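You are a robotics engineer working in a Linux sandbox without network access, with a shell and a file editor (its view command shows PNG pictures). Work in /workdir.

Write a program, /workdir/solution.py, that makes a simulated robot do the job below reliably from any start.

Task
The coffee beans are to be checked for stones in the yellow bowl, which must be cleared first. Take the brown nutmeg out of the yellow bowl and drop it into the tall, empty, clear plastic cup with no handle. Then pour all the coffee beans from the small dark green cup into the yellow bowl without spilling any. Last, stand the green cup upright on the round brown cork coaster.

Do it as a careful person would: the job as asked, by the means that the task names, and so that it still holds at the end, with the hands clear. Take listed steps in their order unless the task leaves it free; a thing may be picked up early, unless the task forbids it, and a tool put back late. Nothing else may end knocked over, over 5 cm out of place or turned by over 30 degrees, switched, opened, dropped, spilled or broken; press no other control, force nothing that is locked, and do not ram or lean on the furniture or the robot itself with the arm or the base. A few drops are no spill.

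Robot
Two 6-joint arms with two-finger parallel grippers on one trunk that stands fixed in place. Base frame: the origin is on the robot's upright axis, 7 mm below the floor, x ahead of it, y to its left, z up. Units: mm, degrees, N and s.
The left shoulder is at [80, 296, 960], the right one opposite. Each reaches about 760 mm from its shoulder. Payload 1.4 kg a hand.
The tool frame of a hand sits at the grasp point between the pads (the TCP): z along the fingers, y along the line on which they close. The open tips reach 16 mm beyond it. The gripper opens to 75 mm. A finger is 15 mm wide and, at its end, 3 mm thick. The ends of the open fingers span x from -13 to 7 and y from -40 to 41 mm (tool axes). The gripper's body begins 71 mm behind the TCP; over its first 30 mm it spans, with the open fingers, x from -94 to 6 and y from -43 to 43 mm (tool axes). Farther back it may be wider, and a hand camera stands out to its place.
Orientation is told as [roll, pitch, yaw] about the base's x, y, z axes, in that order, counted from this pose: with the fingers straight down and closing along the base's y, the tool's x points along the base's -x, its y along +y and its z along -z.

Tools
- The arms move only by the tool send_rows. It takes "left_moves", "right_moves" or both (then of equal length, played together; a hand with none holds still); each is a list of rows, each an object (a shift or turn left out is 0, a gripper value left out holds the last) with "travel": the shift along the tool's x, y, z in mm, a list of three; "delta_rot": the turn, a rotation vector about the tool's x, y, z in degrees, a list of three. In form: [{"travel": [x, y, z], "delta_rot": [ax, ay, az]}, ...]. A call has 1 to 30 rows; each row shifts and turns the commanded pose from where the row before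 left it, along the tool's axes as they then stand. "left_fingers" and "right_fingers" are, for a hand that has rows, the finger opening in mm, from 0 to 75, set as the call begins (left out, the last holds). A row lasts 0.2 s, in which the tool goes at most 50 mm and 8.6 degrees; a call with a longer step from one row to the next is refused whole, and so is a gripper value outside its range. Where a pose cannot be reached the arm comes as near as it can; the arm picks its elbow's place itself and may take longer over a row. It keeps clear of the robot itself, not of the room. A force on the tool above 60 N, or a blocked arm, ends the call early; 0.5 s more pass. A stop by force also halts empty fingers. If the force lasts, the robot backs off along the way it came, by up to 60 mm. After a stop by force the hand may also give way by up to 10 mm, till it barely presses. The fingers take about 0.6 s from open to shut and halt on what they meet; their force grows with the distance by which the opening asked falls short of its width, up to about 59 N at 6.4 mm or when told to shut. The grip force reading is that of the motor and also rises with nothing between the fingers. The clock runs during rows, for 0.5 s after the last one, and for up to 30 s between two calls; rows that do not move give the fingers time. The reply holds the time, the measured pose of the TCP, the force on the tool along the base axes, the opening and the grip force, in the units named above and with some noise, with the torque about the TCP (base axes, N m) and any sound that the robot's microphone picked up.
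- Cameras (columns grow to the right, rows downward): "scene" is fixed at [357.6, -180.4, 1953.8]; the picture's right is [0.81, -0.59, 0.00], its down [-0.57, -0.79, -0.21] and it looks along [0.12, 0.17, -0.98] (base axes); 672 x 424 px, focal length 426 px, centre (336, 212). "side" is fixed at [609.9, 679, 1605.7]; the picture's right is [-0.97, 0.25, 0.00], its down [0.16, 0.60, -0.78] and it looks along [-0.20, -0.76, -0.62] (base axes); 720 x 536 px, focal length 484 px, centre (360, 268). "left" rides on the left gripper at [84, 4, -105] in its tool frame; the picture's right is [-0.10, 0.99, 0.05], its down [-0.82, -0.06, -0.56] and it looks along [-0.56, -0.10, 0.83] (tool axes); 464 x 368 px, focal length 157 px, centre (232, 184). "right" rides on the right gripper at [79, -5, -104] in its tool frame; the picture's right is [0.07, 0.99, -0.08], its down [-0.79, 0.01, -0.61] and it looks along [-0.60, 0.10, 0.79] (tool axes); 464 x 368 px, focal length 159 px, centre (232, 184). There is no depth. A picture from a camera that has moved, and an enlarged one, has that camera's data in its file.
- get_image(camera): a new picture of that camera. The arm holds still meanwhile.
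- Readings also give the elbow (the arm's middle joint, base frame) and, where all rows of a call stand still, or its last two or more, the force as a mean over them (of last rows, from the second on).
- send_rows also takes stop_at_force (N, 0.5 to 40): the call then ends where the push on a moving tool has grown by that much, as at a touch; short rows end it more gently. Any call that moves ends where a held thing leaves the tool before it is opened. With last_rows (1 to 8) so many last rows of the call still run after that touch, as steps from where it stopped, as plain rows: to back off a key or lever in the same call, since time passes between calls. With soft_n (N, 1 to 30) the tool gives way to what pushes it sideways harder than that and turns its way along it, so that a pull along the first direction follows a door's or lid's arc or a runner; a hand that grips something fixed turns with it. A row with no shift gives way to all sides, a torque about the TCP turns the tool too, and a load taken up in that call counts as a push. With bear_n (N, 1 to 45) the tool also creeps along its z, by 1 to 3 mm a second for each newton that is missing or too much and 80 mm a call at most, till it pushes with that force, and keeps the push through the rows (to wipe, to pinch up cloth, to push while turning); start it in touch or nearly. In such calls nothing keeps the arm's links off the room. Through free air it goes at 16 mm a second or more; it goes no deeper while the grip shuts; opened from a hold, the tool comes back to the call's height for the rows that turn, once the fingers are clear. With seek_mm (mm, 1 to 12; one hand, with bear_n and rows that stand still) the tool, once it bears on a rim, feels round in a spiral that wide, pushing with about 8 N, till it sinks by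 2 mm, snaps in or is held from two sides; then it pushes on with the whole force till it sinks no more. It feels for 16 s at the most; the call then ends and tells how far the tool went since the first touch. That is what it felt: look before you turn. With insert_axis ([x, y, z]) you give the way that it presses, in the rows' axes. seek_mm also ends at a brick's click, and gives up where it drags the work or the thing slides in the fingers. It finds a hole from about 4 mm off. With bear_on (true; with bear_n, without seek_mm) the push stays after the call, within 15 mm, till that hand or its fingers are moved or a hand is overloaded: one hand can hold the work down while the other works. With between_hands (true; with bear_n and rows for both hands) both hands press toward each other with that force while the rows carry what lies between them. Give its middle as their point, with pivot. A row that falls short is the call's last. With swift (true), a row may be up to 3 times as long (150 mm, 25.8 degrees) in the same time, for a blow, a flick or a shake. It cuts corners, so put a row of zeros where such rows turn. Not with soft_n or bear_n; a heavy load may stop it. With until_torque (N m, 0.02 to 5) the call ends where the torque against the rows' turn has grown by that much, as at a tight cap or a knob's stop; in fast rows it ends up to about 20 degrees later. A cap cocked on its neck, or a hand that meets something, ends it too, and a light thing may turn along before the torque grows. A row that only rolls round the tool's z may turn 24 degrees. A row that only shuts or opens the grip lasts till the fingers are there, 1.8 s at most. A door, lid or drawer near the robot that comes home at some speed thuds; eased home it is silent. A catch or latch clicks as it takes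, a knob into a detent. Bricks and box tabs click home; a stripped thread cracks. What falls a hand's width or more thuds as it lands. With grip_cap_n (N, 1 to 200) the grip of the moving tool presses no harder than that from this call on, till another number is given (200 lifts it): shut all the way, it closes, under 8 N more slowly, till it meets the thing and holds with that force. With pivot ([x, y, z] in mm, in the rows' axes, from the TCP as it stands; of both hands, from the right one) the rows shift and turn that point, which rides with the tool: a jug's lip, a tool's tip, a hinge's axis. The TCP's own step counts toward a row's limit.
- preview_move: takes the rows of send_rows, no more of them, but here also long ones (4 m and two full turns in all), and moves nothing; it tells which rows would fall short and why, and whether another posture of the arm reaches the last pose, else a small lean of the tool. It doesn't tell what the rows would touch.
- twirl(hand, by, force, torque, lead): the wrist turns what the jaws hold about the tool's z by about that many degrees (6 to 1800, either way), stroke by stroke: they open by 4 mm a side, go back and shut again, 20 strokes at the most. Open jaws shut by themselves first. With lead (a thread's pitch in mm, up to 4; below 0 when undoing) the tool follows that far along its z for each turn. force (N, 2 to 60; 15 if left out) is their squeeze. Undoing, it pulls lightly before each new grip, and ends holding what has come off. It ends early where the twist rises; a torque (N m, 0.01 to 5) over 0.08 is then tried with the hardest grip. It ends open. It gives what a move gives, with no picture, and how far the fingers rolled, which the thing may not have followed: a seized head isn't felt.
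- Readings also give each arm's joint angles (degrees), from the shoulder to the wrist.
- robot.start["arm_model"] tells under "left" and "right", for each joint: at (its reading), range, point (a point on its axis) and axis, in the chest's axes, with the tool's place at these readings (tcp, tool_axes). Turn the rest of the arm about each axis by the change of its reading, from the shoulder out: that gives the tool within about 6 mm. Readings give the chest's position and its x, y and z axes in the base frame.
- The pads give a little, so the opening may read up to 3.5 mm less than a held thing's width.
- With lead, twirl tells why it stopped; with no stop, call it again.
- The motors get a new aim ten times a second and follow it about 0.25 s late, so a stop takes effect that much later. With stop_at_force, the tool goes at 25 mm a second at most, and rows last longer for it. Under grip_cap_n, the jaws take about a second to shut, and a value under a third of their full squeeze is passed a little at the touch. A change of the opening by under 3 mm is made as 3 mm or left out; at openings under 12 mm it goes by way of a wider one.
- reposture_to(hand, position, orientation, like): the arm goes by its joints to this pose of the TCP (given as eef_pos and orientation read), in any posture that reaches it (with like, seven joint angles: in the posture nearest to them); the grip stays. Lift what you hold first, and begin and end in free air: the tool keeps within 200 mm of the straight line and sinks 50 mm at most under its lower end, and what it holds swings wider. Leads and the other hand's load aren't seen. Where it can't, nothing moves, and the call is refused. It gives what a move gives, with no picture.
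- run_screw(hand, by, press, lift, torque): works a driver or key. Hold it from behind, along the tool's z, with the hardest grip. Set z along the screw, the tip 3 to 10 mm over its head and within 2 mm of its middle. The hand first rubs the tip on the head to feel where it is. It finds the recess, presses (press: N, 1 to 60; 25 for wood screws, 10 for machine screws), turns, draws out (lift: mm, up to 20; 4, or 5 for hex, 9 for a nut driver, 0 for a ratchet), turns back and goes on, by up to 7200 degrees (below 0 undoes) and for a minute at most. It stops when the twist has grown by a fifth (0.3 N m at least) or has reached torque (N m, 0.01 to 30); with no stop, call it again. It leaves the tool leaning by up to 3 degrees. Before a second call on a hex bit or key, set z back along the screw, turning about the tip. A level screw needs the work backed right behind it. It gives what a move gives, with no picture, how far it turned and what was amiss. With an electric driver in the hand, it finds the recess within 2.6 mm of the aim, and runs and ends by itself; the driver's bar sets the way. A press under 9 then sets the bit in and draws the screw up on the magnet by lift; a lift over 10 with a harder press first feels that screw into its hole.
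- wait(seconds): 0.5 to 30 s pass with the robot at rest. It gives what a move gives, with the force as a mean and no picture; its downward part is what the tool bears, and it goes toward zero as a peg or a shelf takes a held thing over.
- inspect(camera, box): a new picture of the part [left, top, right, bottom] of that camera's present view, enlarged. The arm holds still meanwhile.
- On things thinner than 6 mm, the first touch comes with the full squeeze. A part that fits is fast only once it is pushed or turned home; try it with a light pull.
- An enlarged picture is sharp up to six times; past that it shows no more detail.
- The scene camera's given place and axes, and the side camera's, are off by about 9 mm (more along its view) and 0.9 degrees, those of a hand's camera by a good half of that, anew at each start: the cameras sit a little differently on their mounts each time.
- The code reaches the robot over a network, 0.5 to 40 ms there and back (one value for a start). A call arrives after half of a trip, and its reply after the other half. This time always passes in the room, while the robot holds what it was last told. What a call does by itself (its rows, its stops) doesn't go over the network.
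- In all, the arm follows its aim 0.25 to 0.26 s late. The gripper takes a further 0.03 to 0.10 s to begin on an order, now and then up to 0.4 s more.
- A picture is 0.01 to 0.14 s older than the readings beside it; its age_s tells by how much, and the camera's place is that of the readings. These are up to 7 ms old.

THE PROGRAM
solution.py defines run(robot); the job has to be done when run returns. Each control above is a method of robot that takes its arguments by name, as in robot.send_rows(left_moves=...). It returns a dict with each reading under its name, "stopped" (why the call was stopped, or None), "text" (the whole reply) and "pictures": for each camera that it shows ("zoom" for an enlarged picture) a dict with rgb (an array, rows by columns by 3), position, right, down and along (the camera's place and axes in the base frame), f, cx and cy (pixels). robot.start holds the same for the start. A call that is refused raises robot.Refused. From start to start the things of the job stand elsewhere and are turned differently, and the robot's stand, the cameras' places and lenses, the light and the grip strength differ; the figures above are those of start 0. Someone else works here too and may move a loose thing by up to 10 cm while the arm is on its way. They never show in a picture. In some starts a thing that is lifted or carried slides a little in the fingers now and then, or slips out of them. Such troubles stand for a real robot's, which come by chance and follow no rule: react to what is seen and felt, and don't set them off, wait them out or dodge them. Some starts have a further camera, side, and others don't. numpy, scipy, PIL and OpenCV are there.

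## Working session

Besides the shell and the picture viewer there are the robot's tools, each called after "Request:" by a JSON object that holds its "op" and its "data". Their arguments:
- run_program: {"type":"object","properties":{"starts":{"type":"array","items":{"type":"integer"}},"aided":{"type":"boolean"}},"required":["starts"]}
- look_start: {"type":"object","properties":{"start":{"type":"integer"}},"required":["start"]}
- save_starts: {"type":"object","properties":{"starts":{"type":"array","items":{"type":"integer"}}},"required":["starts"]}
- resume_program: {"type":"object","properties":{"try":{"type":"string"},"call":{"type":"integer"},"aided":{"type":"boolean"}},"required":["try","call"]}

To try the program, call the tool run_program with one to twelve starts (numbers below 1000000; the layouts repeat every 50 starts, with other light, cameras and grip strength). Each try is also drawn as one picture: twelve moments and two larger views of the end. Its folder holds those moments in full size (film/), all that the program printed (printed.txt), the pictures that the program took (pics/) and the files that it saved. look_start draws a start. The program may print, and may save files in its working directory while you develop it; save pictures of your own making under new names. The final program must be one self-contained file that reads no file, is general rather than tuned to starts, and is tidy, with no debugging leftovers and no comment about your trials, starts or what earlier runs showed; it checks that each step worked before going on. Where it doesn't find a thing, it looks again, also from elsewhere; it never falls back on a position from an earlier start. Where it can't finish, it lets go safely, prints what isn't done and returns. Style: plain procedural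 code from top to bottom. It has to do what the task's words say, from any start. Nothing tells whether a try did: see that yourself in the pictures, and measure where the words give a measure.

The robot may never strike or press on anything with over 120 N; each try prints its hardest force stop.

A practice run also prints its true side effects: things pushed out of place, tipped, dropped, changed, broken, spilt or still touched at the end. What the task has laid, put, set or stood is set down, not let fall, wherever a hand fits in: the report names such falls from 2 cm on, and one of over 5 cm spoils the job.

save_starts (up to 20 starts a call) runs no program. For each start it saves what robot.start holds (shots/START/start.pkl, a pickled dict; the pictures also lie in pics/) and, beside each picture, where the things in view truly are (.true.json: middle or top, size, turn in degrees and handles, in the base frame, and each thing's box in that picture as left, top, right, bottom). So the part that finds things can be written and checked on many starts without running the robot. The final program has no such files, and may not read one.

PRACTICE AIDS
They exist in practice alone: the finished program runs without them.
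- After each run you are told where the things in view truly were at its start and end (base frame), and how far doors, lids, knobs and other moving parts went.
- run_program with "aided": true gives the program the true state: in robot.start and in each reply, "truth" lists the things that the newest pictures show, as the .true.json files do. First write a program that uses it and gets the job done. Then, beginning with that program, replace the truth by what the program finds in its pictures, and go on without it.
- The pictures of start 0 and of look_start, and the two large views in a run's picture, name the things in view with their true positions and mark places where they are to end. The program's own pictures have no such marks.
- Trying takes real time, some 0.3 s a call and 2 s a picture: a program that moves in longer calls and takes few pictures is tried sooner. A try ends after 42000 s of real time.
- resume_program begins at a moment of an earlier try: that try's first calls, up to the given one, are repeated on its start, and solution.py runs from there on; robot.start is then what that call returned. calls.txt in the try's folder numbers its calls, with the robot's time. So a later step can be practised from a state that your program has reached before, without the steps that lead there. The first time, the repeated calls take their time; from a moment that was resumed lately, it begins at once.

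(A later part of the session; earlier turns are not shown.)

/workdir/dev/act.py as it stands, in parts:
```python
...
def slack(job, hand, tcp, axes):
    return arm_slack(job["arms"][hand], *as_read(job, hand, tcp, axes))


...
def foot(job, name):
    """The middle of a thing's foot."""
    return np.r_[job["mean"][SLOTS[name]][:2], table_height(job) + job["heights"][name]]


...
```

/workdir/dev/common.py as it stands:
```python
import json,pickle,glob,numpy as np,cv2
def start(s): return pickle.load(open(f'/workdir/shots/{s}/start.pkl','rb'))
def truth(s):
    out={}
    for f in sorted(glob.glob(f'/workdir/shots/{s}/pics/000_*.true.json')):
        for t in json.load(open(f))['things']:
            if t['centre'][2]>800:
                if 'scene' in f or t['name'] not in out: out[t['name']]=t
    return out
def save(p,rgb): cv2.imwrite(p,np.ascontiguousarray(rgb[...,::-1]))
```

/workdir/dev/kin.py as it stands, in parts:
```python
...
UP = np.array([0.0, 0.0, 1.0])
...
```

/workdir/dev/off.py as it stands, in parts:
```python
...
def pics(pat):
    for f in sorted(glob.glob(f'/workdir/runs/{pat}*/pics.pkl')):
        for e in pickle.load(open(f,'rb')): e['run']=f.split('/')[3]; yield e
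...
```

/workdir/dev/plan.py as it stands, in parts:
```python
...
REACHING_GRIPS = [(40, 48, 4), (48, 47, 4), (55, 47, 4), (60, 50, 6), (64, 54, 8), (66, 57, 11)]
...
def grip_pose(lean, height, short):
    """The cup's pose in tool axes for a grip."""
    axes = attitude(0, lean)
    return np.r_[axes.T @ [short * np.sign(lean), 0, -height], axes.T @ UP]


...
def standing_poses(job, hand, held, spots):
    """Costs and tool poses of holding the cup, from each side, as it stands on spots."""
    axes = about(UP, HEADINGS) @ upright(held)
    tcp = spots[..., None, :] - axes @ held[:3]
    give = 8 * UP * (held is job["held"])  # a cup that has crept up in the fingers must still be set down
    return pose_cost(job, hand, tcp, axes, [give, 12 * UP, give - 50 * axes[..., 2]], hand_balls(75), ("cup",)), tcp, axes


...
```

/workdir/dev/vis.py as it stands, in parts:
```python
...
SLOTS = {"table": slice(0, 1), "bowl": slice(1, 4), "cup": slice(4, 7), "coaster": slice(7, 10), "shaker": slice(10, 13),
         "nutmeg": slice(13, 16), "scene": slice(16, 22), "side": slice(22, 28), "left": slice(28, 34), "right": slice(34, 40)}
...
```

Request:
{"op": "run_program", "data": {"starts": [3002,3030,3031,3032,3033,3034,3035,3037,3038,3039,3040,3042]}}

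```text
start 3002: the program ran to its end; ended at 136 s after 134 calls; force stops 0; side effects: none; picture: runs/034_start3002/film.png
truly, at the start (base frame, mm): nutmeg middle [546.0, 68.0, 894.0], turned -84.0 degrees; shaker cup middle [498.0, -174.0, 956.0], turned -94.0 degrees; coffee bean cup middle [482.0, 237.0, 913.0], turned -34.0 degrees; yellow bowl middle [546.0, 68.0, 911.0], turned -84.0 degrees; coaster middle [493.0, 425.0, 883.0], turned -65.0 degrees; tall glass middle [396.0, 243.0, 648.0], turned -54.0 degrees; tall glass middle [447.0, 121.0, 648.0], turned 37.0 degrees; plate middle [461.0, 414.0, 668.0], turned -43.0 degrees; glass middle [471.0, -242.0, 628.0], turned 117.0 degrees; plate middle [460.0, 414.0, 663.0], turned 46.0 degrees; plate middle [460.0, 413.0, 657.0], turned -118.0 degrees; ramekin middle [460.0, -365.0, 603.0], turned -76.0 degrees; plate middle [460.0, 414.0, 650.0], turned -19.0 degrees; plate middle [460.0, 413.0, 645.0], turned 133.0 degrees; tall glass middle [524.0, 230.0, 648.0], turned -170.0 degrees; plate middle [461.0, 414.0, 639.0], turned -95.0 degrees
truly, at the end (base frame, mm): nutmeg middle [486.0, -158.0, 895.0], turned -45.0 degrees; shaker cup middle [497.0, -174.0, 956.0], turned -95.0 degrees; coffee bean cup middle [496.0, 429.0, 919.0], turned -3.0 degrees; yellow bowl middle [547.0, 69.0, 911.0], turned -84.0 degrees; coaster middle [493.0, 425.0, 883.0], turned -65.0 degrees; microwave door middle [333.0, -631.0, 1106.0], turned to 0.0 degrees (shut 0.0, open 100.0); microwave time dial middle [82.0, -631.0, 1111.0], turned to -0.0 degrees (shut 0.0, open 330.0); coffee tin middle [488.0, 635.0, 926.0], turned -67.0 degrees
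truly, parts that move: microwave door turns from 0 (shut) to 100 (open) degrees: 0 at the start, 0 to 0 on the way, 0 at the end; microwave stop button slides from 0 (shut) to 2 (open) mm: -0 at the start, -0 to -0 on the way, -0 at the end; microwave time dial turns from 0 (shut) to 330 (open) degrees: -0 at the start, -0 to -0 on the way, -0 at the end; microwave start button slides from 0 (shut) to 2 (open) mm: -0 at the start, -0 to -0 on the way, -0 at the end; milk frother switch slides from 0 (shut) to 16 (open) mm: 0 at the start, 0 to 0 on the way, 0 at the end

start 3030: the program ran to its end; ended at 202 s after 170 calls; force stops 0; side effects: none; picture: runs/034_start3030/film.png
truly, at the start (base frame, mm): nutmeg middle [588.0, -164.0, 885.0], turned -87.0 degrees; shaker cup middle [505.0, -320.0, 947.0], turned -170.0 degrees; coffee bean cup middle [607.0, 51.0, 905.0], turned 51.0 degrees; yellow bowl middle [588.0, -164.0, 903.0], turned -87.0 degrees; coaster middle [554.0, 173.0, 875.0], turned -71.0 degrees; coffee tin middle [560.0, 405.0, 917.0], turned -70.0 degrees; plate middle [512.0, 368.0, 659.0], turned -46.0 degrees; plate middle [512.0, 368.0, 654.0], turned 43.0 degrees; plate middle [512.0, 367.0, 648.0], turned -121.0 degrees; plate middle [512.0, 368.0, 642.0], turned -23.0 degrees; glass middle [451.0, -201.0, 620.0], turned 126.0 degrees; plate middle [511.0, 368.0, 636.0], turned 130.0 degrees; glass middle [487.0, -308.0, 620.0], turned 123.0 degrees; plate middle [512.0, 368.0, 630.0], turned -98.0 degrees; tall glass middle [472.0, 162.0, 639.0], turned -18.0 degrees; plate middle [512.0, 368.0, 625.0], turned 12.0 degrees
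truly, at the end (base frame, mm): nutmeg middle [520.0, -322.0, 885.0], turned -106.0 degrees; shaker cup middle [505.0, -320.0, 947.0], turned -170.0 degrees; coffee bean cup middle [553.0, 174.0, 911.0], turned 58.0 degrees; yellow bowl middle [591.0, -163.0, 903.0], turned -87.0 degrees; coaster middle [554.0, 173.0, 875.0], turned -71.0 degrees; coffee tin middle [560.0, 405.0, 917.0], turned -70.0 degrees; microwave door middle [329.0, -669.0, 1098.0], turned to 0.0 degrees (shut 0.0, open 100.0)
truly, parts that move: microwave door turns from 0 (shut) to 100 (open) degrees: 0 at the start, 0 to 0 on the way, 0 at the end; milk frother switch slides from 0 (shut) to 16 (open) mm: 0 at the start, 0 to 0 on the way, 0 at the end; milk frother whisk turns from 0 (shut) to 360 (open) degrees: 0 at the start, 0 to 0 on the way, 0 at the end; coffee maker switch slides from 0 (shut) to 16 (open) mm: 0 at the start, 0 to 0 on the way, 0 at the end; microwave time dial turns from 0 (shut) to 330 (open) degrees: -0 at the start, -0 to -0 on the way, -0 at the end; microwave stop button slides from 0 (shut) to 2 (open) mm: -0 at the start, -0 to -0 on the way, -0 at the end; microwave start button slides from 0 (shut) to 2 (open) mm: -0 at the start, -0 to -0 on the way, -0 at the end

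start 3031: the program ran to its end; ended at 197 s after 154 calls; force stops 0; side effects: none; picture: runs/034_start3031/film.png
truly, at the start (base frame, mm): nutmeg middle [546.0, -141.0, 883.0], turned -95.0 degrees; shaker cup middle [522.0, -391.0, 946.0], turned -158.0 degrees; coffee bean cup middle [666.0, 59.0, 903.0], turned 72.0 degrees; yellow bowl middle [546.0, -141.0, 901.0], turned -95.0 degrees; coaster middle [702.0, 200.0, 874.0], turned 72.0 degrees; coffee tin middle [597.0, 427.0, 916.0], turned -78.0 degrees; plate middle [580.0, 328.0, 658.0], turned -54.0 degrees; plate middle [580.0, 328.0, 653.0], turned 35.0 degrees; tall glass middle [467.0, 172.0, 638.0], turned 16.0 degrees; plate middle [580.0, 328.0, 647.0], turned -129.0 degrees; plate middle [580.0, 328.0, 640.0], turned -30.0 degrees; glass middle [443.0, -327.0, 618.0], turned 93.0 degrees; plate middle [579.0, 328.0, 635.0], turned 123.0 degrees; plate middle [580.0, 328.0, 629.0], turned -106.0 degrees; plate middle [580.0, 328.0, 623.0], turned 4.0 degrees; plate middle [580.0, 328.0, 618.0], turned -151.0 degrees
truly, at the end (base frame, mm): nutmeg middle [533.0, -398.0, 883.0], turned -115.0 degrees; shaker cup middle [522.0, -391.0, 946.0], turned -158.0 degrees; coffee bean cup middle [706.0, 202.0, 909.0], turned 87.0 degrees; yellow bowl middle [549.0, -136.0, 901.0], turned -95.0 degrees; coaster middle [706.0, 199.0, 874.0], turned 72.0 degrees; microwave door middle [256.0, -673.0, 1096.0], turned to 0.0 degrees (shut 0.0, open 100.0); coffee tin middle [597.0, 427.0, 916.0], turned -78.0 degrees; microwave time dial middle [10.0, -626.0, 1101.0], turned to -0.0 degrees (shut 0.0, open 330.0); microwave stop button middle [31.0, -637.0, 1005.0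], slid to -0.0 (shut 0.0, open 2.0); microwave start button middle [-13.0, -633.0, 1005.0], slid to -0.0 (shut 0.0, open 2.0)
truly, parts that move: microwave door turns from 0 (shut) to 100 (open) degrees: 0 at the start, 0 to 0 on the way, 0 at the end; milk frother switch slides from 0 (shut) to 16 (open) mm: 0 at the start, 0 to 0 on the way, 0 at the end; microwave stop button slides from 0 (shut) to 2 (open) mm: -0 at the start, -0 to -0 on the way, -0 at the end; microwave time dial turns from 0 (shut) to 330 (open) degrees: -0 at the start, -0 to -0 on the way, -0 at the end; microwave start button slides from 0 (shut) to 2 (open) mm: -0 at the start, -0 to -0 on the way, -0 at the end; milk frother whisk turns from 0 (shut) to 360 (open) degrees: 0 at the start, 0 to 0 on the way, 0 at the end; coffee maker switch slides from 0 (shut) to 16 (open) mm: 0 at the start, 0 to 0 on the way, 0 at the end

start 3032: the program ran to its end; ended at 132 s after 100 calls; force stops 0; side effects: none; picture: runs/034_start3032/film.png
truly, at the start (base frame, mm): nutmeg middle [588.0, -86.0, 897.0], turned -89.0 degrees; shaker cup middle [455.0, -337.0, 959.0], turned -58.0 degrees; coffee bean cup middle [501.0, 108.0, 917.0], turned 174.0 degrees; yellow bowl middle [588.0, -86.0, 915.0], turned -89.0 degrees; coaster middle [613.0, 322.0, 887.0], turned 156.0 degrees; tall glass middle [481.0, 219.0, 652.0], turned -19.0 degrees; coffee tin middle [574.0, 483.0, 929.0], turned -71.0 degrees; glass middle [496.0, -260.0, 632.0], turned 139.0 degrees; plate middle [526.0, 423.0, 671.0], turned -48.0 degrees; plate middle [526.0, 423.0, 666.0], turned 42.0 degrees; plate middle [526.0, 423.0, 660.0], turned -122.0 degrees; ramekin middle [464.0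, -353.0, 607.0], turned -80.0 degrees; glass middle [490.0, -140.0, 632.0], turned 106.0 degrees; plate middle [526.0, 424.0, 654.0], turned -24.0 degrees; plate middle [525.0, 423.0, 648.0], turned 129.0 degrees; tall glass middle [489.0, 133.0, 652.0], turned 32.0 degrees
truly, at the end (base frame, mm): nutmeg middle [438.0, -345.0, 897.0], turned -159.0 degrees; shaker cup middle [455.0, -337.0, 959.0], turned -58.0 degrees; coffee bean cup middle [618.0, 328.0, 923.0], turned -166.0 degrees; yellow bowl middle [588.0, -86.0, 915.0], turned -89.0 degrees; coaster middle [616.0, 325.0, 887.0], turned 156.0 degrees; microwave door middle [316.0, -608.0, 1110.0], turned to 0.0 degrees (shut 0.0, open 100.0); microwave time dial middle [66.0, -588.0, 1114.0], turned to -0.0 degrees (shut 0.0, open 330.0); microwave stop button middle [88.0, -597.0, 1018.0], slid to -0.0 (shut 0.0, open 2.0); microwave start button middle [44.0, -598.0, 1018.0], slid to -0.0 (shut 0.0, open 2.0); coffee tin middle [574.0, 483.0, 929.0], turned -71.0 degrees
truly, parts that move: microwave door turns from 0 (shut) to 100 (open) degrees: 0 at the start, 0 to 0 on the way, 0 at the end; microwave stop button slides from 0 (shut) to 2 (open) mm: -0 at the start, -0 to -0 on the way, -0 at the end; microwave time dial turns from 0 (shut) to 330 (open) degrees: -0 at the start, -0 to -0 on the way, -0 at the end; microwave start button slides from 0 (shut) to 2 (open) mm: -0 at the start, -0 to -0 on the way, -0 at the end; milk frother switch slides from 0 (shut) to 16 (open) mm: 0 at the start, 0 to 0 on the way, 0 at the end; coffee maker switch slides from 0 (shut) to 16 (open) mm: 0 at the start, 0 to 0 on the way, 0 at the end

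start 3033: the program ran to its end; ended at 141 s after 106 calls; force stops 0; side effects: none; picture: runs/034_start3033/film.png
truly, at the start (base frame, mm): nutmeg middle [540.0, -168.0, 899.0], turned -91.0 degrees; shaker cup middle [529.0, -429.0, 961.0], turned 170.0 degrees; coffee bean cup middle [421.0, 12.0, 918.0], turned 127.0 degrees; yellow bowl middle [540.0, -168.0, 916.0], turned -91.0 degrees; coaster middle [538.0, 227.0, 888.0], turned 38.0 degrees; coffee tin middle [548.0, 401.0, 931.0], turned -73.0 degrees; glass middle [399.0, -224.0, 633.0], turned 95.0 degrees; plate middle [497.0, 336.0, 673.0], turned -50.0 degrees; plate middle [497.0, 336.0, 668.0], turned 39.0 degrees; plate middle [497.0, 336.0, 662.0], turned -125.0 degrees; glass middle [453.0, -324.0, 633.0], turned 138.0 degrees; plate middle [497.0, 337.0, 655.0], turned -26.0 degrees; plate middle [497.0, 336.0, 650.0], turned 127.0 degrees; plate middle [497.0, 337.0, 644.0], turned -101.0 degrees; plate middle [497.0, 336.0, 638.0], turned 8.0 degrees; plate middle [497.0, 337.0, 633.0], turned -146.0 degrees
truly, at the end (base frame, mm): nutmeg middle [527.0, -449.0, 899.0], turned 96.0 degrees; shaker cup middle [529.0, -429.0, 961.0], turned 170.0 degrees; coffee bean cup middle [540.0, 225.0, 924.0], turned -89.0 degrees; yellow bowl middle [540.0, -168.0, 916.0], turned -91.0 degrees; coaster middle [538.0, 227.0, 888.0], turned 38.0 degrees; coffee tin middle [548.0, 401.0, 931.0], turned -73.0 degrees; microwave door middle [248.0, -686.0, 1112.0], turned to 0.0 degrees (shut 0.0, open 100.0); microwave time dial middle [-1.0, -657.0, 1116.0], turned to -0.0 degrees (shut 0.0, open 330.0); microwave stop button middle [20.0, -666.0, 1020.0], slid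 to -0.0 (shut 0.0, open 2.0)
truly, parts that move: milk frother switch slides from 0 (shut) to 16 (open) mm: 0 at the start, 0 to 0 on the way, 0 at the end; microwave door turns from 0 (shut) to 100 (open) degrees: 0 at the start, 0 to 0 on the way, 0 at the end; microwave time dial turns from 0 (shut) to 330 (open) degrees: -0 at the start, -0 to -0 on the way, -0 at the end; microwave stop button slides from 0 (shut) to 2 (open) mm: -0 at the start, -0 to -0 on the way, -0 at the end; coffee maker switch slides from 0 (shut) to 16 (open) mm: 0 at the start, 0 to 0 on the way, 0 at the end

start 3034: the program ran to its end; ended at 129 s after 105 calls; force stops 0; side effects: none; picture: runs/034_start3034/film.png
truly, at the start (base frame, mm): nutmeg middle [569.0, -68.0, 900.0], turned -87.0 degrees; shaker cup middle [545.0, -323.0, 961.0], turned 34.0 degrees; coffee bean cup middle [496.0, 81.0, 919.0], turned 76.0 degrees; yellow bowl middle [569.0, -68.0, 917.0], turned -87.0 degrees; coaster middle [451.0, 326.0, 889.0], turned 73.0 degrees; plate middle [501.0, 310.0, 674.0], turned -46.0 degrees; plate middle [500.0, 310.0, 668.0], turned 43.0 degrees; glass middle [445.0, -258.0, 634.0], turned 83.0 degrees; plate middle [500.0, 310.0, 662.0], turned -121.0 degrees; plate middle [501.0, 310.0, 656.0], turned -22.0 degrees; plate middle [500.0, 310.0, 650.0], turned 130.0 degrees; plate middle [501.0, 310.0, 645.0], turned -98.0 degrees; glass middle [477.0, -345.0, 634.0], turned 114.0 degrees; coffee tin middle [541.0, 501.0, 931.0], turned -70.0 degrees; plate middle [501.0, 310.0, 639.0], turned 12.0 degrees; plate middle [500.0, 310.0, 633.0], turned -143.0 degrees
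truly, at the end (base frame, mm): nutmeg middle [554.0, -341.0, 901.0], turned -133.0 degrees; shaker cup middle [545.0, -323.0, 961.0], turned 34.0 degrees; coffee bean cup middle [453.0, 327.0, 925.0], turned 120.0 degrees; yellow bowl middle [570.0, -68.0, 917.0], turned -87.0 degrees; coaster middle [454.0, 323.0, 889.0], turned 73.0 degrees; coffee tin middle [541.0, 501.0, 931.0], turned -70.0 degrees; microwave door middle [318.0, -727.0, 1112.0], turned to 0.0 degrees (shut 0.0, open 100.0)
truly, parts that move: microwave door turns from 0 (shut) to 100 (open) degrees: 0 at the start, 0 to 0 on the way, 0 at the end; milk frother switch slides from 0 (shut) to 16 (open) mm: 0 at the start, 0 to 0 on the way, 0 at the end; coffee maker switch slides from 0 (shut) to 16 (open) mm: 0 at the start, 0 to 0 on the way, 0 at the end

start 3035: the program ran to its end; ended at 210 s after 166 calls; force stops 0; side effects: none; picture: runs/034_start3035/film.png
truly, at the start (base frame, mm): nutmeg middle [611.0, -141.0, 900.0], turned -84.0 degrees; shaker cup middle [627.0, -428.0, 963.0], turned 165.0 degrees; coffee bean cup middle [668.0, 64.0, 921.0], turned 126.0 degrees; yellow bowl middle [611.0, -141.0, 919.0], turned -84.0 degrees; coaster middle [701.0, 276.0, 891.0], turned -65.0 degrees; coffee tin middle [553.0, 426.0, 933.0], turned -67.0 degrees; plate middle [505.0, 405.0, 675.0], turned -43.0 degrees; plate middle [505.0, 405.0, 670.0], turned 46.0 degrees; tall glass middle [476.0, 197.0, 655.0], turned -15.0 degrees; plate middle [505.0, 405.0, 664.0], turned -118.0 degrees; glass middle [488.0, -260.0, 636.0], turned 142.0 degrees; plate middle [505.0, 405.0, 658.0], turned -19.0 degrees; plate middle [504.0, 405.0, 652.0],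 turned 133.0 degrees; plate middle [505.0, 405.0, 646.0], turned -95.0 degrees; plate middle [505.0, 405.0, 641.0], turned 15.0 degrees; plate middle [504.0, 405.0, 635.0], turned -140.0 degrees
truly, at the end (base frame, mm): nutmeg middle [630.0, -407.0, 901.0], turned -93.0 degrees; shaker cup middle [627.0, -428.0, 963.0], turned 165.0 degrees; coffee bean cup middle [715.0, 275.0, 927.0], turned 152.0 degrees; yellow bowl middle [613.0, -142.0, 919.0], turned -84.0 degrees; coaster middle [708.0, 275.0, 891.0], turned -64.0 degrees; coffee tin middle [553.0, 426.0, 933.0], turned -67.0 degrees; microwave door middle [377.0, -640.0, 1114.0], turned to 0.0 degrees (shut 0.0, open 100.0); microwave time dial middle [126.0, -640.0, 1118.0], turned to -0.0 degrees (shut 0.0, open 330.0); microwave start button middle [105.0, -651.0, 1022.0], slid to -0.0 (shut 0.0, open 2.0)
truly, parts that move: microwave door turns from 0 (shut) to 100 (open) degrees: 0 at the start, 0 to 0 on the way, 0 at the end; microwave start button slides from 0 (shut) to 2 (open) mm: -0 at the start, -0 to -0 on the way, -0 at the end; microwave time dial turns from 0 (shut) to 330 (open) degrees: -0 at the start, -0 to -0 on the way, -0 at the end; milk frother switch slides from 0 (shut) to 16 (open) mm: 0 at the start, 0 to 0 on the way, 0 at the end; milk frother whisk turns from 0 (shut) to 360 (open) degrees: 0 at the start, 0 to 0 on the way, 0 at the end; coffee maker switch slides from 0 (shut) to 16 (open) mm: 0 at the start, 0 to 0 on the way, 0 at the end; coffee maker lid turns from 0 (shut) to 110 (open) degrees: 105 at the start, 105 to 105 on the way, 105 at the end

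start 3037: the program ran to its end; ended at 131 s after 103 calls; force stops 0; side effects: none; picture: runs/034_start3037/film.png
truly, at the start (base frame, mm): nutmeg middle [579.0, -35.0, 899.0], turned -90.0 degrees; shaker cup middle [440.0, -228.0, 961.0], turned -37.0 degrees; coffee bean cup middle [481.0, 117.0, 918.0], turned -175.0 degrees; yellow bowl middle [579.0, -35.0, 916.0], turned -90.0 degrees; coaster middle [547.0, 247.0, 889.0], turned 77.0 degrees; microwave door middle [297.0, -646.0, 1112.0], turned to 0.0 degrees (shut 0.0, open 100.0); coffee tin middle [577.0, 535.0, 931.0], turned -72.0 degrees; microwave turntable middle [289.0, -841.0, 1024.0], turned to 0.0 degrees (shut 0.0, open 90.0); toaster oven door middle [284.0, -696.0, 1374.0], turned to -0.0 degrees (shut 0.0, open 88.0); plate middle [528.0, 381.0, 673.0], turned -49.0 degrees; tall glass middle [442.0, 179.0, 653.0], turned 22.0 degrees; plate middle [527.0, 381.0, 667.0], turned 40.0 degrees; plate middle [527.0, 381.0, 661.0], turned -123.0 degrees; plate middle [528.0, 382.0, 655.0], turned -25.0 degrees
truly, at the end (base frame, mm): nutmeg middle [438.0, -217.0, 899.0], turned -103.0 degrees; shaker cup middle [440.0, -228.0, 961.0], turned -37.0 degrees; coffee bean cup middle [547.0, 248.0, 925.0], turned -156.0 degrees; yellow bowl middle [579.0, -35.0, 916.0], turned -90.0 degrees; coaster middle [547.0, 247.0, 889.0], turned 77.0 degrees; microwave door middle [297.0, -646.0, 1112.0], turned to 0.0 degrees (shut 0.0, open 100.0); coffee tin middle [577.0, 535.0, 931.0], turned -72.0 degrees
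truly, parts that move: microwave door turns from 0 (shut) to 100 (open) degrees: 0 at the start, 0 to 0 on the way, 0 at the end; microwave turntable turns from 0 (shut) to 90 (open) degrees: 0 at the start, 0 to 0 on the way, 0 at the end; toaster oven door turns from 0 (shut) to 88 (open) degrees: -0 at the start, -0 to -0 on the way, -0 at the end; milk frother switch slides from 0 (shut) to 16 (open) mm: 0 at the start, 0 to 0 on the way, 0 at the end

start 3038: the program ran to its end; ended at 138 s after 103 calls; force stops 0; side effects: none; picture: runs/034_start3038/film.png
truly, at the start (base frame, mm): nutmeg middle [587.0, -112.0, 896.0], turned -96.0 degrees; shaker cup middle [528.0, -330.0, 958.0], turned -76.0 degrees; coffee bean cup middle [569.0, 123.0, 916.0], turned -76.0 degrees; yellow bowl middle [587.0, -112.0, 914.0], turned -96.0 degrees; coaster middle [569.0, 312.0, 886.0], turned 26.0 degrees; plate middle [578.0, 279.0, 670.0], turned -55.0 degrees; glass middle [417.0, -267.0, 631.0], turned 60.0 degrees; plate middle [578.0, 279.0, 665.0], turned 34.0 degrees; plate middle [578.0, 278.0, 659.0], turned -130.0 degrees; coffee tin middle [646.0, 455.0, 928.0], turned -78.0 degrees; plate middle [578.0, 279.0, 653.0], turned -31.0 degrees; plate middle [577.0, 279.0, 647.0], turned 122.0 degrees; glass middle [454.0, -365.0, 631.0], turned 105.0 degrees; plate middle [578.0, 279.0, 641.0], turned -106.0 degrees; plate middle [578.0, 279.0, 636.0], turned 3.0 degrees; plate middle [577.0, 279.0, 630.0], turned -151.0 degrees
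truly, at the end (base frame, mm): nutmeg middle [537.0, -333.0, 897.0], turned -132.0 degrees; shaker cup middle [528.0, -330.0, 958.0], turned -76.0 degrees; coffee bean cup middle [571.0, 314.0, 921.0], turned -59.0 degrees; yellow bowl middle [588.0, -113.0, 914.0], turned -96.0 degrees; coaster middle [570.0, 314.0, 886.0], turned 26.0 degrees; microwave door middle [239.0, -718.0, 1109.0], turned to 0.0 degrees (shut 0.0, open 100.0); coffee tin middle [646.0, 455.0, 928.0], turned -78.0 degrees
truly, parts that move: milk frother switch slides from 0 (shut) to 16 (open) mm: 0 at the start, 0 to 0 on the way, 0 at the end; microwave door turns from 0 (shut) to 100 (open) degrees: 0 at the start, 0 to 0 on the way, 0 at the end; milk frother whisk turns from 0 (shut) to 360 (open) degrees: 0 at the start, 0 to 0 on the way, 0 at the end; coffee maker switch slides from 0 (shut) to 16 (open) mm: 0 at the start, 0 to 0 on the way, 0 at the end

start 3039: the program ran to its end; ended at 123 s after 100 calls; force stops 0; side effects: none; picture: runs/034_start3039/film.png
truly, at the start (base frame, mm): nutmeg middle [462.0, -57.0, 898.0], turned -90.0 degrees; shaker cup middle [372.0, -206.0, 960.0], turned -13.0 degrees; coffee bean cup middle [472.0, 214.0, 918.0], turned -128.0 degrees; yellow bowl middle [462.0, -57.0, 916.0], turned -90.0 degrees; coaster middle [600.0, 296.0, 888.0], turned 66.0 degrees; microwave door middle [215.0, -612.0, 1111.0], turned to 0.0 degrees (shut 0.0, open 100.0); coffee tin middle [463.0, 513.0, 930.0], turned -73.0 degrees; microwave start button middle [-56.0, -596.0, 1020.0], slid to -0.0 (shut 0.0, open 2.0); toaster oven door middle [203.0, -663.0, 1374.0], turned to -0.0 degrees (shut 0.0, open 88.0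); tall glass middle [353.0, 207.0, 653.0], turned -55.0 degrees; plate middle [451.0, 413.0, 673.0], turned -49.0 degrees; plate middle [451.0, 413.0, 667.0], turned 40.0 degrees; plate middle [451.0, 413.0, 661.0], turned -124.0 degrees; plate middle [450.0, 413.0, 649.0], turned 128.0 degrees; plate middle [451.0, 414.0, 638.0], turned 9.0 degrees; tall glass middle [426.0, 144.0, 653.0], turned 62.0 degrees
truly, at the end (base frame, mm): 
truly, parts that move: microwave door turns from 0 (shut) to 100 (open) degrees: 0 at the start, 0 to 0 on the way, 0 at the end; microwave start button slides from 0 (shut) to 2 (open) mm: -0 at the start, -0 to -0 on the way, -0 at the end; toaster oven door turns from 0 (shut) to 88 (open) degrees: -0 at the start, -0 to -0 on the way, -0 at the end; coffee maker switch slides from 0 (shut) to 16 (open) mm: 0 at the start, 0 to 0 on the way, 0 at the end; milk frother switch slides from 0 (shut) to 16 (open) mm: 0 at the start, 0 to 0 on the way, 0 at the end; milk frother whisk turns from 0 (shut) to 360 (open) degrees: 0 at the start, 0 to 0 on the way, 0 at the end

start 3040: the program ran to its end; ended at 276 s after 216 calls; force stops 0; side effects: none; picture: runs/034_start3040/film.png
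truly, at the start (base frame, mm): nutmeg middle [582.0, -195.0, 886.0], turned -94.0 degrees; shaker cup middle [567.0, -386.0, 948.0], turned 5.0 degrees; coffee bean cup middle [613.0, -24.0, 906.0], turned -149.0 degrees; yellow bowl middle [582.0, -195.0, 904.0], turned -94.0 degrees; coaster middle [757.0, 192.0, 876.0], turned -141.0 degrees; glass middle [429.0, -329.0, 621.0], turned 102.0 degrees; coffee tin middle [618.0, 374.0, 918.0], turned -76.0 degrees; glass middle [481.0, -232.0, 621.0], turned 102.0 degrees; plate middle [565.0, 326.0, 660.0], turned -53.0 degrees; ramekin middle [437.0, -443.0, 596.0], turned -85.0 degrees; plate middle [564.0, 326.0, 655.0], turned 37.0 degrees; plate middle [564.0, 325.0, 649.0], turned -127.0 degrees; plate middle [565.0, 326.0, 643.0], turned -29.0 degrees; plate middle [564.0, 326.0, 637.0], turned 124.0 degrees; plate middle [565.0, 326.0, 631.0], turned -104.0 degrees; glass middle [485.0, -142.0, 621.0], turned 64.0 degrees
truly, at the end (base frame, mm): nutmeg middle [575.0, -404.0, 887.0], turned 37.0 degrees; shaker cup middle [567.0, -386.0, 948.0], turned 5.0 degrees; coffee bean cup middle [761.0, 193.0, 911.0], turned -117.0 degrees; yellow bowl middle [584.0, -192.0, 904.0], turned -93.0 degrees; coaster middle [759.0, 192.0, 876.0], turned -141.0 degrees; microwave door middle [267.0, -684.0, 1099.0], turned to 0.0 degrees (shut 0.0, open 100.0); coffee tin middle [618.0, 374.0, 918.0], turned -76.0 degrees; microwave time dial middle [20.0, -643.0, 1103.0], turned to -0.0 degrees (shut 0.0, open 330.0); microwave stop button middle [41.0, -654.0, 1007.0], slid to -0.0 (shut 0.0, open 2.0)
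truly, parts that move: microwave door turns from 0 (shut) to 100 (open) degrees: 0 at the start, 0 to 0 on the way, 0 at the end; microwave time dial turns from 0 (shut) to 330 (open) degrees: -0 at the start, -0 to -0 on the way, -0 at the end; microwave stop button slides from 0 (shut) to 2 (open) mm: -0 at the start, -0 to -0 on the way, -0 at the end; milk frother switch slides from 0 (shut) to 16 (open) mm: 0 at the start, 0 to 0 on the way, 0 at the end; milk frother whisk turns from 0 (shut) to 360 (open) degrees: 0 at the start, 0 to 0 on the way, 0 at the end; coffee maker switch slides from 0 (shut) to 16 (open) mm: 0 at the start, 0 to 0 on the way, 0 at the end

start 3042: the program ran to its end; ended at 133 s after 93 calls; force stops 0; side effects: none; picture: runs/034_start3042/film.png
truly, at the start (base frame, mm): nutmeg middle [548.0, -92.0, 894.0], turned -97.0 degrees; shaker cup middle [383.0, -324.0, 955.0], turned 7.0 degrees; coffee bean cup middle [442.0, 125.0, 913.0], turned 171.0 degrees; yellow bowl middle [548.0, -92.0, 911.0], turned -97.0 degrees; coaster middle [616.0, 181.0, 883.0], turned -117.0 degrees; microwave door middle [192.0, -676.0, 1106.0], turned to 0.0 degrees (shut 0.0, open 100.0); microwave stop button middle [-32.0, -633.0, 1014.0], slid to -0.0 (shut 0.0, open 2.0); microwave time dial middle [-53.0, -621.0, 1111.0], turned to -0.0 degrees (shut 0.0, open 330.0); microwave start button middle [-76.0, -628.0, 1014.0], slid to -0.0 (shut 0.0, open 2.0); coffee tin middle [616.0, 473.0, 925.0], turned -79.0 degrees; microwave turntable middle [160.0, -869.0, 1019.0], turned to 0.0 degrees (shut 0.0, open 90.0); toaster oven door middle [173.0, -725.0, 1369.0], turned to -0.0 degrees (shut 0.0, open 88.0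); plate middle [547.0, 315.0, 667.0], turned -56.0 degrees; plate middle [546.0, 315.0, 662.0], turned 33.0 degrees; plate middle [546.0, 315.0, 656.0], turned -131.0 degrees
truly, at the end (base frame, mm): nutmeg middle [388.0, -335.0, 895.0], turned -112.0 degrees; shaker cup middle [383.0, -324.0, 955.0], turned 7.0 degrees; coffee bean cup middle [623.0, 180.0, 919.0], turned 58.0 degrees; yellow bowl middle [548.0, -93.0, 911.0], turned -97.0 degrees; coaster middle [620.0, 178.0, 883.0], turned -117.0 degrees; microwave door middle [192.0, -676.0, 1106.0], turned to 0.0 degrees (shut 0.0, open 100.0); coffee tin middle [616.0, 473.0, 925.0], turned -79.0 degrees
truly, parts that move: microwave door turns from 0 (shut) to 100 (open) degrees: 0 at the start, 0 to 0 on the way, 0 at the end; microwave stop button slides from 0 (shut) to 2 (open) mm: -0 at the start, -0 to -0 on the way, -0 at the end; microwave time dial turns from 0 (shut) to 330 (open) degrees: -0 at the start, -0 to -0 on the way, -0 at the end; microwave start button slides from 0 (shut) to 2 (open) mm: -0 at the start, -0 to -0 on the way, -0 at the end; microwave turntable turns from 0 (shut) to 90 (open) degrees: 0 at the start, 0 to 0 on the way, 0 at the end; toaster oven door turns from 0 (shut) to 88 (open) degrees: -0 at the start, -0 to -0 on the way, -0 at the end; milk frother switch slides from 0 (shut) to 16 (open) mm: 0 at the start, 0 to 0 on the way, 0 at the end; milk frother whisk turns from 0 (shut) to 360 (open) degrees: 0 at the start, 0 to 0 on the way, 0 at the end
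```

```bash
cd /workdir/dev && python3 an2.py 034 1100; cat ../runs/034*/printed.txt; ls ../runs/034_start3039 ../runs/034_start3039/film; tail -3 ../runs/034_start3039/calls.txt ../runs/034_start3038/calls.txt ../runs/033_start3020/calls.txt | cut -c1-200
```

```text
3002 | takeLp; pour; #127 e[3,-1,11]; #128 e[2,0,12]; off11
3030 | takeLr; #100 w65.8>67.3; takeLp; pour; #104 pour()=F; takeLp; pour; #163 e[0,-2,13]; off0
3031 | takeLr; takeLp; pour; takeLr; off3
3032 | takeLp; pour; #93 e[3,3,11]; #94 e[3,3,12]; off5
3033 | takeLp; #84 w68.2>67.5; pour; #91 w66.9>65.0; off5
3034 | #23 shaker jump 31; #49 nutmeg_in_shaker()=F; #59 find(nutmeg)=N; takeLp; #76 w68.2>67.4; #81 w67.5>66.8; #88 w66.7>65.3; pour; #89 w65.3>64.0; #94 slid[4,-10,0,0]; #98 e[2,-3,11]; off2
3035 | takeLr; takeLp; pour; takeLr; #159 e[7,0,12]; off6
3037 | #47 w25.1>23.9; takeLp; #80 w65.4>64.6; pour; #85 w64.6>63.1; off1
3038 | takeLp; pour; off1
3039 | takeLp; pour; #93 e[4,-3,12]; off7
3040 | takeLr; takeRp; pour; #130 cup jump 78; takeLr; takeLr; takeLr; #209 e[1,1,11]; #210 e[3,0,14]; off6
3042 | takeLp; pour; off5
../runs/034_start3039:
calls.txt
film
film.png
log.txt
pics
pics.pkl
printed.txt
rows.pkl
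solution.py

../runs/034_start3039/film:
00_0s.png
01_6s.png
02_14s.png
03_21s.png
04_33s.png
05_41s.png
06_52s.png
07_63s.png
08_83s.png
09_104s.png
10_117s.png
11_123s.pngtail: option used in invalid context -- 3
```

View /workdir/runs/034_start3039/film.png

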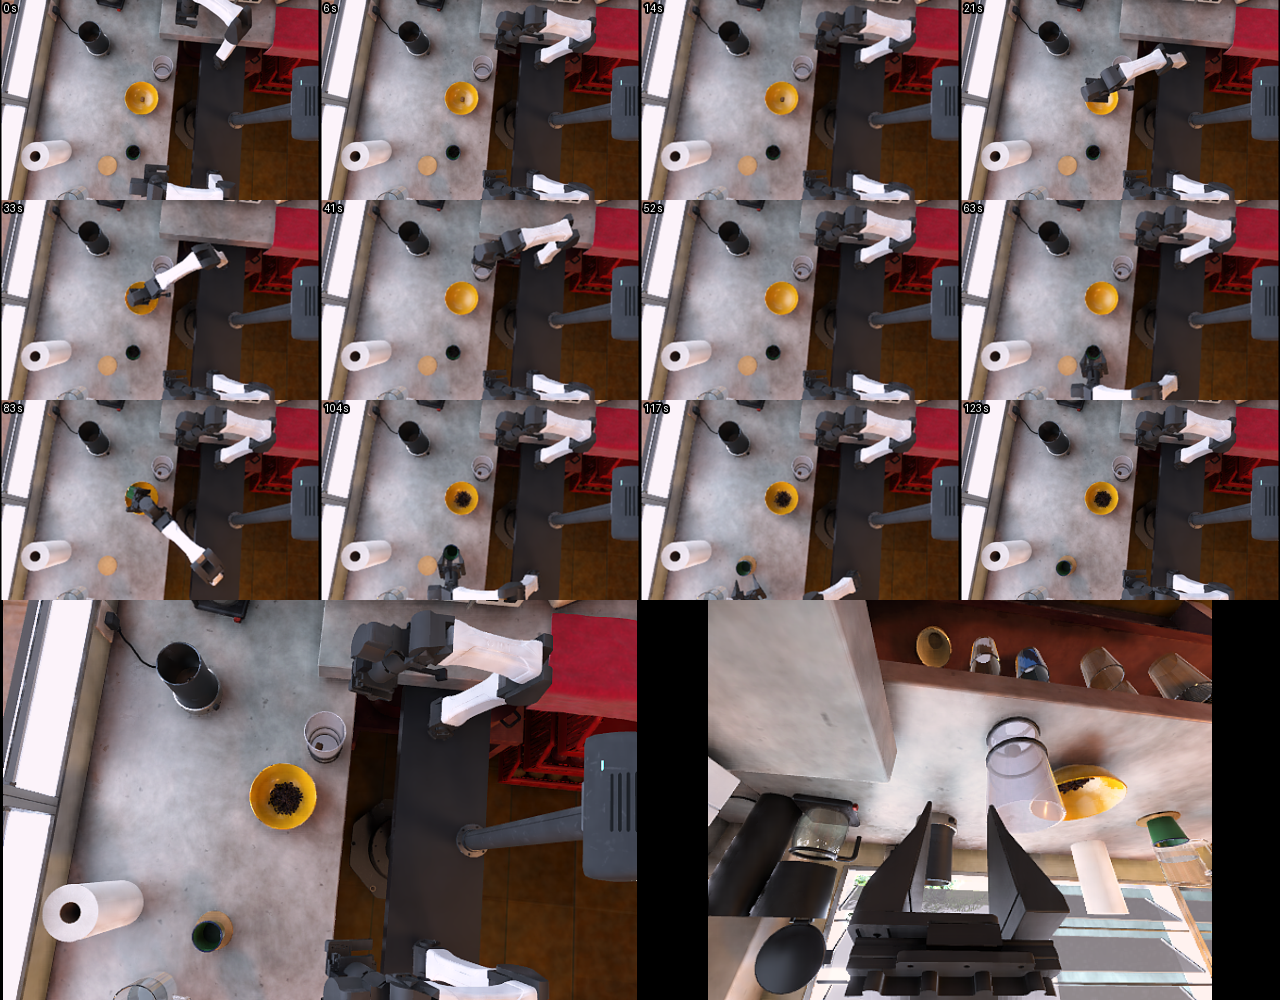

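```bash
cd /workdir/dev && sed 's/  */ /g' ../runs/034_start3030/log.txt | awk '/^#9[4-9] /{f=1} /^#107 /{f=0} f' | cut -c1-150; echo; sed 's/  */ /g' ../runs/034_start3040/log.txt | awk '/^#11[6-9] /{f=1} f' | grep -v "== travel\|== find" | grep "==\|LOOK.*cup" | sed 's/ z 8.*//' | cut -c1-130
```

```text
#94 l t92 n1 [508 33 955] e [ 0 1 -3] q [ 47 55 48 74 134 -92] F 6 w 75.0 
#95 l t93 n5 [533 56 919] e [-1 1 -2] q [ 43 54 56 62 133 -97] F 6 w 75.0 
#96 LOOK left cup(0.97)[538.2 53.4]x1.002 z 875.7 err [ 2.3 1.7 -1.7 2. -3.2 2.3] [2]
#97 l t94 n1 [532 56 920] e [-1 2 -3] q [ 43 54 56 62 133 -97] F 4 w 75.0 
#98 l t95 n1 [533 54 924] e [-1 1 0] q [ 43 55 55 63 133 -97] F 3 w 75.0 
#99 l t97 n5 [534 54 924] e [0 1 0] q [ 43 55 55 63 134 -97] F 4 w 65.8 0 
#100 l t98 n3 [533 54 955] e [-1 0 2] q [ 44 54 49 69 134 -97] F 5 w 67.3 
 == measure_held_cup () -> True [-38.7 0. 41.5 39.9 -0. -40.7] 0.1s
 == take_cup (left,[-31.2 0. 38. 0.7 0. -0.7]) -> True 1.0s
#102 l t104 n20 [ 502 -125 1023] e [ 0 2 -1] q [ 49 32 83 10 97 -115] F 5 w 67.3 
 == travel (left,[ 504.4 -129.8 1026.7],arr) -> True 0.4s
#103 LOOK scene bowl(1.00)[ 592.4 -163.7]x0.999 z 875.6 err [ 0.7 -1. -0. 6.5 -3.8 -11.7] [4]
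#104 LOOK left bowl(1.04)[ 592.3 -163.8]x0.998 z 875.6 err [ 3.9 0.7 -1.3 3.9 -0.6 4.1] [4]
 == measure_held_cup () -> True [-42.5 0. 43.9 39.6 -0. -41. ] 0.1s
 == approach (left,bowl,f) -> {cost:85.70,start:([ 505.2 -126.2 1029.1],arr),poses:list91} 1.7s
 == pour () -> False 1.7s
#106 LOOK scene bowl(1.03)[ 592.4 -163.5]x0.999 z 875.6 err [ 0.7 -1. -0. 6.8 -4.2 -11.6] [4]
 == find (bowl) -> . 0.1s
 == choose_stopover (left,[-42.5 0. 43.9 0.7 -0. -0.7],((82.61,left,[-31.2 0. 38. 0.7 0. -0.7]),(95.30,right,[-31.2 0. 38. 0.7 0. -0.7]))) -> (102.27,

#122 LOOK right cup(0.93)[490.9 -65.4]x0.999 bowl(0.99)[ 589.5 -188.5]x0.992
 == lower_and_let_go (0.00) -> True 0.2s
 == set_cup_down ([488. -64. 870.4]) -> True 0.9s
#125 LOOK scene cup(0.99)[491. -64.2]x1.000 bowl(1.01)[ 589.6 -187.4]x0.992
 == off_centre () -> 376.11 0.1s
 == choose_grip (list16) -> (129.94,left,[45. 0. 30.9 -0.9 0. -0.4]) 0.1s
 == choose_grip (list16) -> (6.52,left,[36.2 0. 30.2 -0.8 0. -0.6]) 0.1s
 == choose_stopover (left,[36.2 0. 30.2 -0.8 0. -0.6],list16) -> (126.22,[488. -64. 870.4]) 2.1s
#130 LOOK left cup(0.91)[ 468.3 -138.9]x1.000
#133 LOOK left cup(0.98)[ 468.1 -138.4]x1.000
 == approach (left,cup,f) -> {cost:50.20,goal:([ 462. -133.2 924.3],arr),start:([ 424.1 -101.5 983.4],arr)} 1.1s
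#135 LOOK left cup(0.81)[ 464.9 -136.2]x1.000
#139 LOOK left cup(0.92)[ 465.6 -136.6]x1.001
 == measure_held_cup () -> True [ 46.9 0. 30.3 -50.7 -0. -26.1] 0.1s
 == take_cup (left,[45. 0. 30.9 -0.9 0. -0.4]) -> True 1.3s
 == choose_stopover (left,[46.9 0. 30.3 -0.9 -0. -0.5],list16) -> (130.79,[488. -64. 870.2]) 2.2s
 == measure_held_cup () -> True [ 46.4 0. 29.8 -50.3 -0. -26.9] 0.1s
 == approach (left,bowl,f) -> {cost:2.45,goal:([484.4 -61.5 925.2],arr),start:([484.4 -61.5 985.2],arr)} 0.7s
#154 LOOK left cup(1.00)[493.7 -68.1]x0.999
 == lower_and_let_go (0.00) -> True 0.2s
 == set_cup_down ([488. -64. 870.2]) -> True 0.9s
#156 LOOK scene cup(0.98)[490.2 -66.3]x1.000 bowl(1.02)[ 589. -185.9]x0.993
 == off_centre () -> 378.40 0.1s
 == choose_grip (list16) -> (81.87,left,[45. 0. 30.9 -0.9 0. -0.4]) 0.1s
#160 LOOK scene cup(0.98)[490.2 -66.3]x1.000 bowl(1.02)[ 589.1 -185.6]x0.993
#161 LOOK left cup(1.00)[490.2 -66.8]x0.998
 == approach (left,cup,f) -> {cost:49.91,goal:([484. -61.6 924.5],arr),start:([446.2 -29.9 983.6],arr)} 0.5s
#163 LOOK left cup(0.84)[489.7 -67. ]x0.998
#167 LOOK left cup(0.74)[488.5 -66.1]x0.997
 == measure_held_cup () -> True [ 44.9 0. 32.3 -50. 0. -27.3] 0.1s
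 == take_cup (left,[45. 0. 30.9 -0.9 0. -0.4]) -> True 0.8s
 == choose_stopover (left,[44.9 0. 32.3 -0.9 0. -0.5],list16) -> (81.52,[488. -64. 870.7]) 2.2s
 == measure_held_cup () -> True [ 44.8 0. 31.9 -50. 0. -27.3] 0.1s
 == approach (left,bowl,f) -> {cost:2.36,goal:([483. -59.8 925.3],arr),start:([483. -59.8 985.3],arr)} 0.7s
#183 LOOK left cup(0.96)[493.7 -66.9]x0.995
 == lower_and_let_go (0.00) -> True 0.1s
 == set_cup_down ([488. -64. 870.7]) -> True 0.9s
#185 LOOK scene cup(0.99)[492. -66.]x0.996 bowl(1.02)[ 588.7 -184.8]x0.991
 == off_centre () -> 376.76 0.1s
 == choose_grip (list16) -> (77.08,left,[45. 0. 30.9 -0.9 0. -0.4]) 0.1s
#189 LOOK scene cup(0.98)[491.9 -65.6]x0.997 bowl(1.01)[ 588.9 -184.8]x0.991
#190 LOOK left cup(0.92)[492. -65.8]x0.995
 == approach (left,cup,f) -> {cost:49.79,goal:([485.9 -60.7 924.9],arr),start:([448. -28.9 984.1],arr)} 0.5s
#192 LOOK left cup(0.85)[491.6 -65.3]x0.996
#196 LOOK left cup(0.78)[490.6 -65.1]x0.995
 == measure_held_cup () -> True [ 41.8 0. 30.9 -51.3 0. -24.8] 0.1s
 == take_cup (left,[45. 0. 30.9 -0.9 0. -0.4]) -> True 0.8s
 == measure_held_cup () -> True [ 40.5 0. 31.1 -50.6 0. -26.2] 0.1s
 == approach (left,coaster,f) -> {cost:16.77,goal:([754.4 197.5 927.2],arr),start:([739.5 199.7 987.2],arr)} 0.7s
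#213 LOOK left cup(0.92)[773.3 196.4]x0.993
 == lower_and_let_go (6.00) -> True 0.2s
 == set_cup_down () -> True 0.9s
#215 LOOK scene cup(0.99)[770.6 196.9]x0.992
#216 LOOK scene cup(0.98)[769.4 197. ]x0.992
 == off_centre () -> 6.58 0.4s
 == stand_cup () -> True 17.8s
```

Request:
{"op": "run_program", "data": {"starts": [3031], "aided": true}}

```text
start 3031: the program ran to its end; ended at 198 s after 156 calls; force stops 0; side effects: none; picture: runs/035_start3031/film.png
truly, at the start (base frame, mm): nutmeg middle [546.0, -141.0, 883.0], turned -95.0 degrees; shaker cup middle [522.0, -391.0, 946.0], turned -158.0 degrees; coffee bean cup middle [666.0, 59.0, 903.0], turned 72.0 degrees; yellow bowl middle [546.0, -141.0, 901.0], turned -95.0 degrees; coaster middle [702.0, 200.0, 874.0], turned 72.0 degrees; coffee tin middle [597.0, 427.0, 916.0], turned -78.0 degrees; plate middle [580.0, 328.0, 658.0], turned -54.0 degrees; plate middle [580.0, 328.0, 653.0], turned 35.0 degrees; tall glass middle [467.0, 172.0, 638.0], turned 16.0 degrees; plate middle [580.0, 328.0, 647.0], turned -129.0 degrees; plate middle [580.0, 328.0, 640.0], turned -30.0 degrees; glass middle [443.0, -327.0, 618.0], turned 93.0 degrees; plate middle [579.0, 328.0, 635.0], turned 123.0 degrees; plate middle [580.0, 328.0, 629.0], turned -106.0 degrees; plate middle [580.0, 328.0, 623.0], turned 4.0 degrees; plate middle [580.0, 328.0, 618.0], turned -151.0 degrees
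truly, at the end (base frame, mm): nutmeg middle [525.0, -387.0, 884.0], turned -176.0 degrees; shaker cup middle [522.0, -391.0, 946.0], turned -158.0 degrees; coffee bean cup middle [705.0, 201.0, 909.0], turned 83.0 degrees; yellow bowl middle [548.0, -141.0, 901.0], turned -95.0 degrees; coaster middle [704.0, 200.0, 874.0], turned 72.0 degrees; microwave door middle [256.0, -673.0, 1096.0], turned to 0.0 degrees (shut 0.0, open 100.0); coffee tin middle [597.0, 427.0, 916.0], turned -78.0 degrees; microwave time dial middle [10.0, -626.0, 1101.0], turned to -0.0 degrees (shut 0.0, open 330.0); microwave stop button middle [31.0, -637.0, 1005.0], slid to -0.0 (shut 0.0, open 2.0); microwave start button middle [-13.0, -633.0, 1005.0], slid to -0.0 (shut 0.0, open 2.0)
truly, parts that move: microwave door turns from 0 (shut) to 100 (open) degrees: 0 at the start, 0 to 0 on the way, 0 at the end; milk frother switch slides from 0 (shut) to 16 (open) mm: 0 at the start, 0 to 0 on the way, 0 at the end; microwave stop button slides from 0 (shut) to 2 (open) mm: -0 at the start, -0 to -0 on the way, -0 at the end; microwave time dial turns from 0 (shut) to 330 (open) degrees: -0 at the start, -0 to -0 on the way, -0 at the end; microwave start button slides from 0 (shut) to 2 (open) mm: -0 at the start, -0 to -0 on the way, -0 at the end; milk frother whisk turns from 0 (shut) to 360 (open) degrees: 0 at the start, 0 to 0 on the way, 0 at the end; coffee maker switch slides from 0 (shut) to 16 (open) mm: 0 at the start, 0 to 0 on the way, 0 at the end
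```

```bash
cd /workdir/dev && grep -h "moved" ../runs/035_start3031/log.txt | cut -c1-120; cat > t39.py <<'E'
exec(open('off.py').read())
for e in pics('034_start3040'):
    job=e['job']
    if e['n']>140 and job['holder'] and e['cam']=='scene':
        spot=foot(job,'coaster')+6*UP;c,tcp,axes=standing_poses(job,'left',job['held'],spot);s=slack(job,'left',tcp,axes)
        print(e['n'],spot,job['held']*[1,1,1,57,57,57],c.min(),s.max(),job['mean'][SLOTS['left']])
        print('   ',[(round(standing_poses(job,'left',grip_pose(*g),spot)[0].min(),0),round(slack(job,'left',*standing_poses(job,'left',grip_pose(*g),spot)[1:]).max())) for g in REACHING_GRIPS])
prev=None
for e in pics('035_start3031'):
    b=e['truth']['yellow bowl']['centre']
    if b!=prev:print(e['n'],b)
    prev=b
E
python3 t39.py | sed 's/np.float64//g'
```

```text
145 [764.2 194.5 876.2] [ 46.9   0.   30.3 -50.7  -0.  -26.1] inf 2.4263087760461985 [-3.   0.3  3.2 -4.7  7.  -1.4]
    [((inf), -84), ((inf), -51), ((inf), -24), ((inf), -5), ((24.0), 9), ((25.0), 18)]
174 [763.4 195.  876.7] [ 44.9   0.   32.3 -50.    0.  -27.3] inf 2.019641311355713 [-3.   1.   3.  -4.8  8.6 -0.2]
    [((inf), -81), ((inf), -48), ((inf), -21), ((inf), -2), ((18.0), 12), ((24.0), 21)]
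202 [763.4 195.3 877. ] [ 41.8   0.   30.9 -51.3   0.  -24.8] 8.276821587613915 17.242186612541502 [-3.1  1.4  2.9 -3.6  8.7  0.3]
    [((inf), -78), ((inf), -45), ((inf), -18), ((inf), 0), ((15.0), 15), ((23.0), 23)]
3 [546.0, -141.0, 901.0]
39 [548.0, -141.0, 901.0]
```

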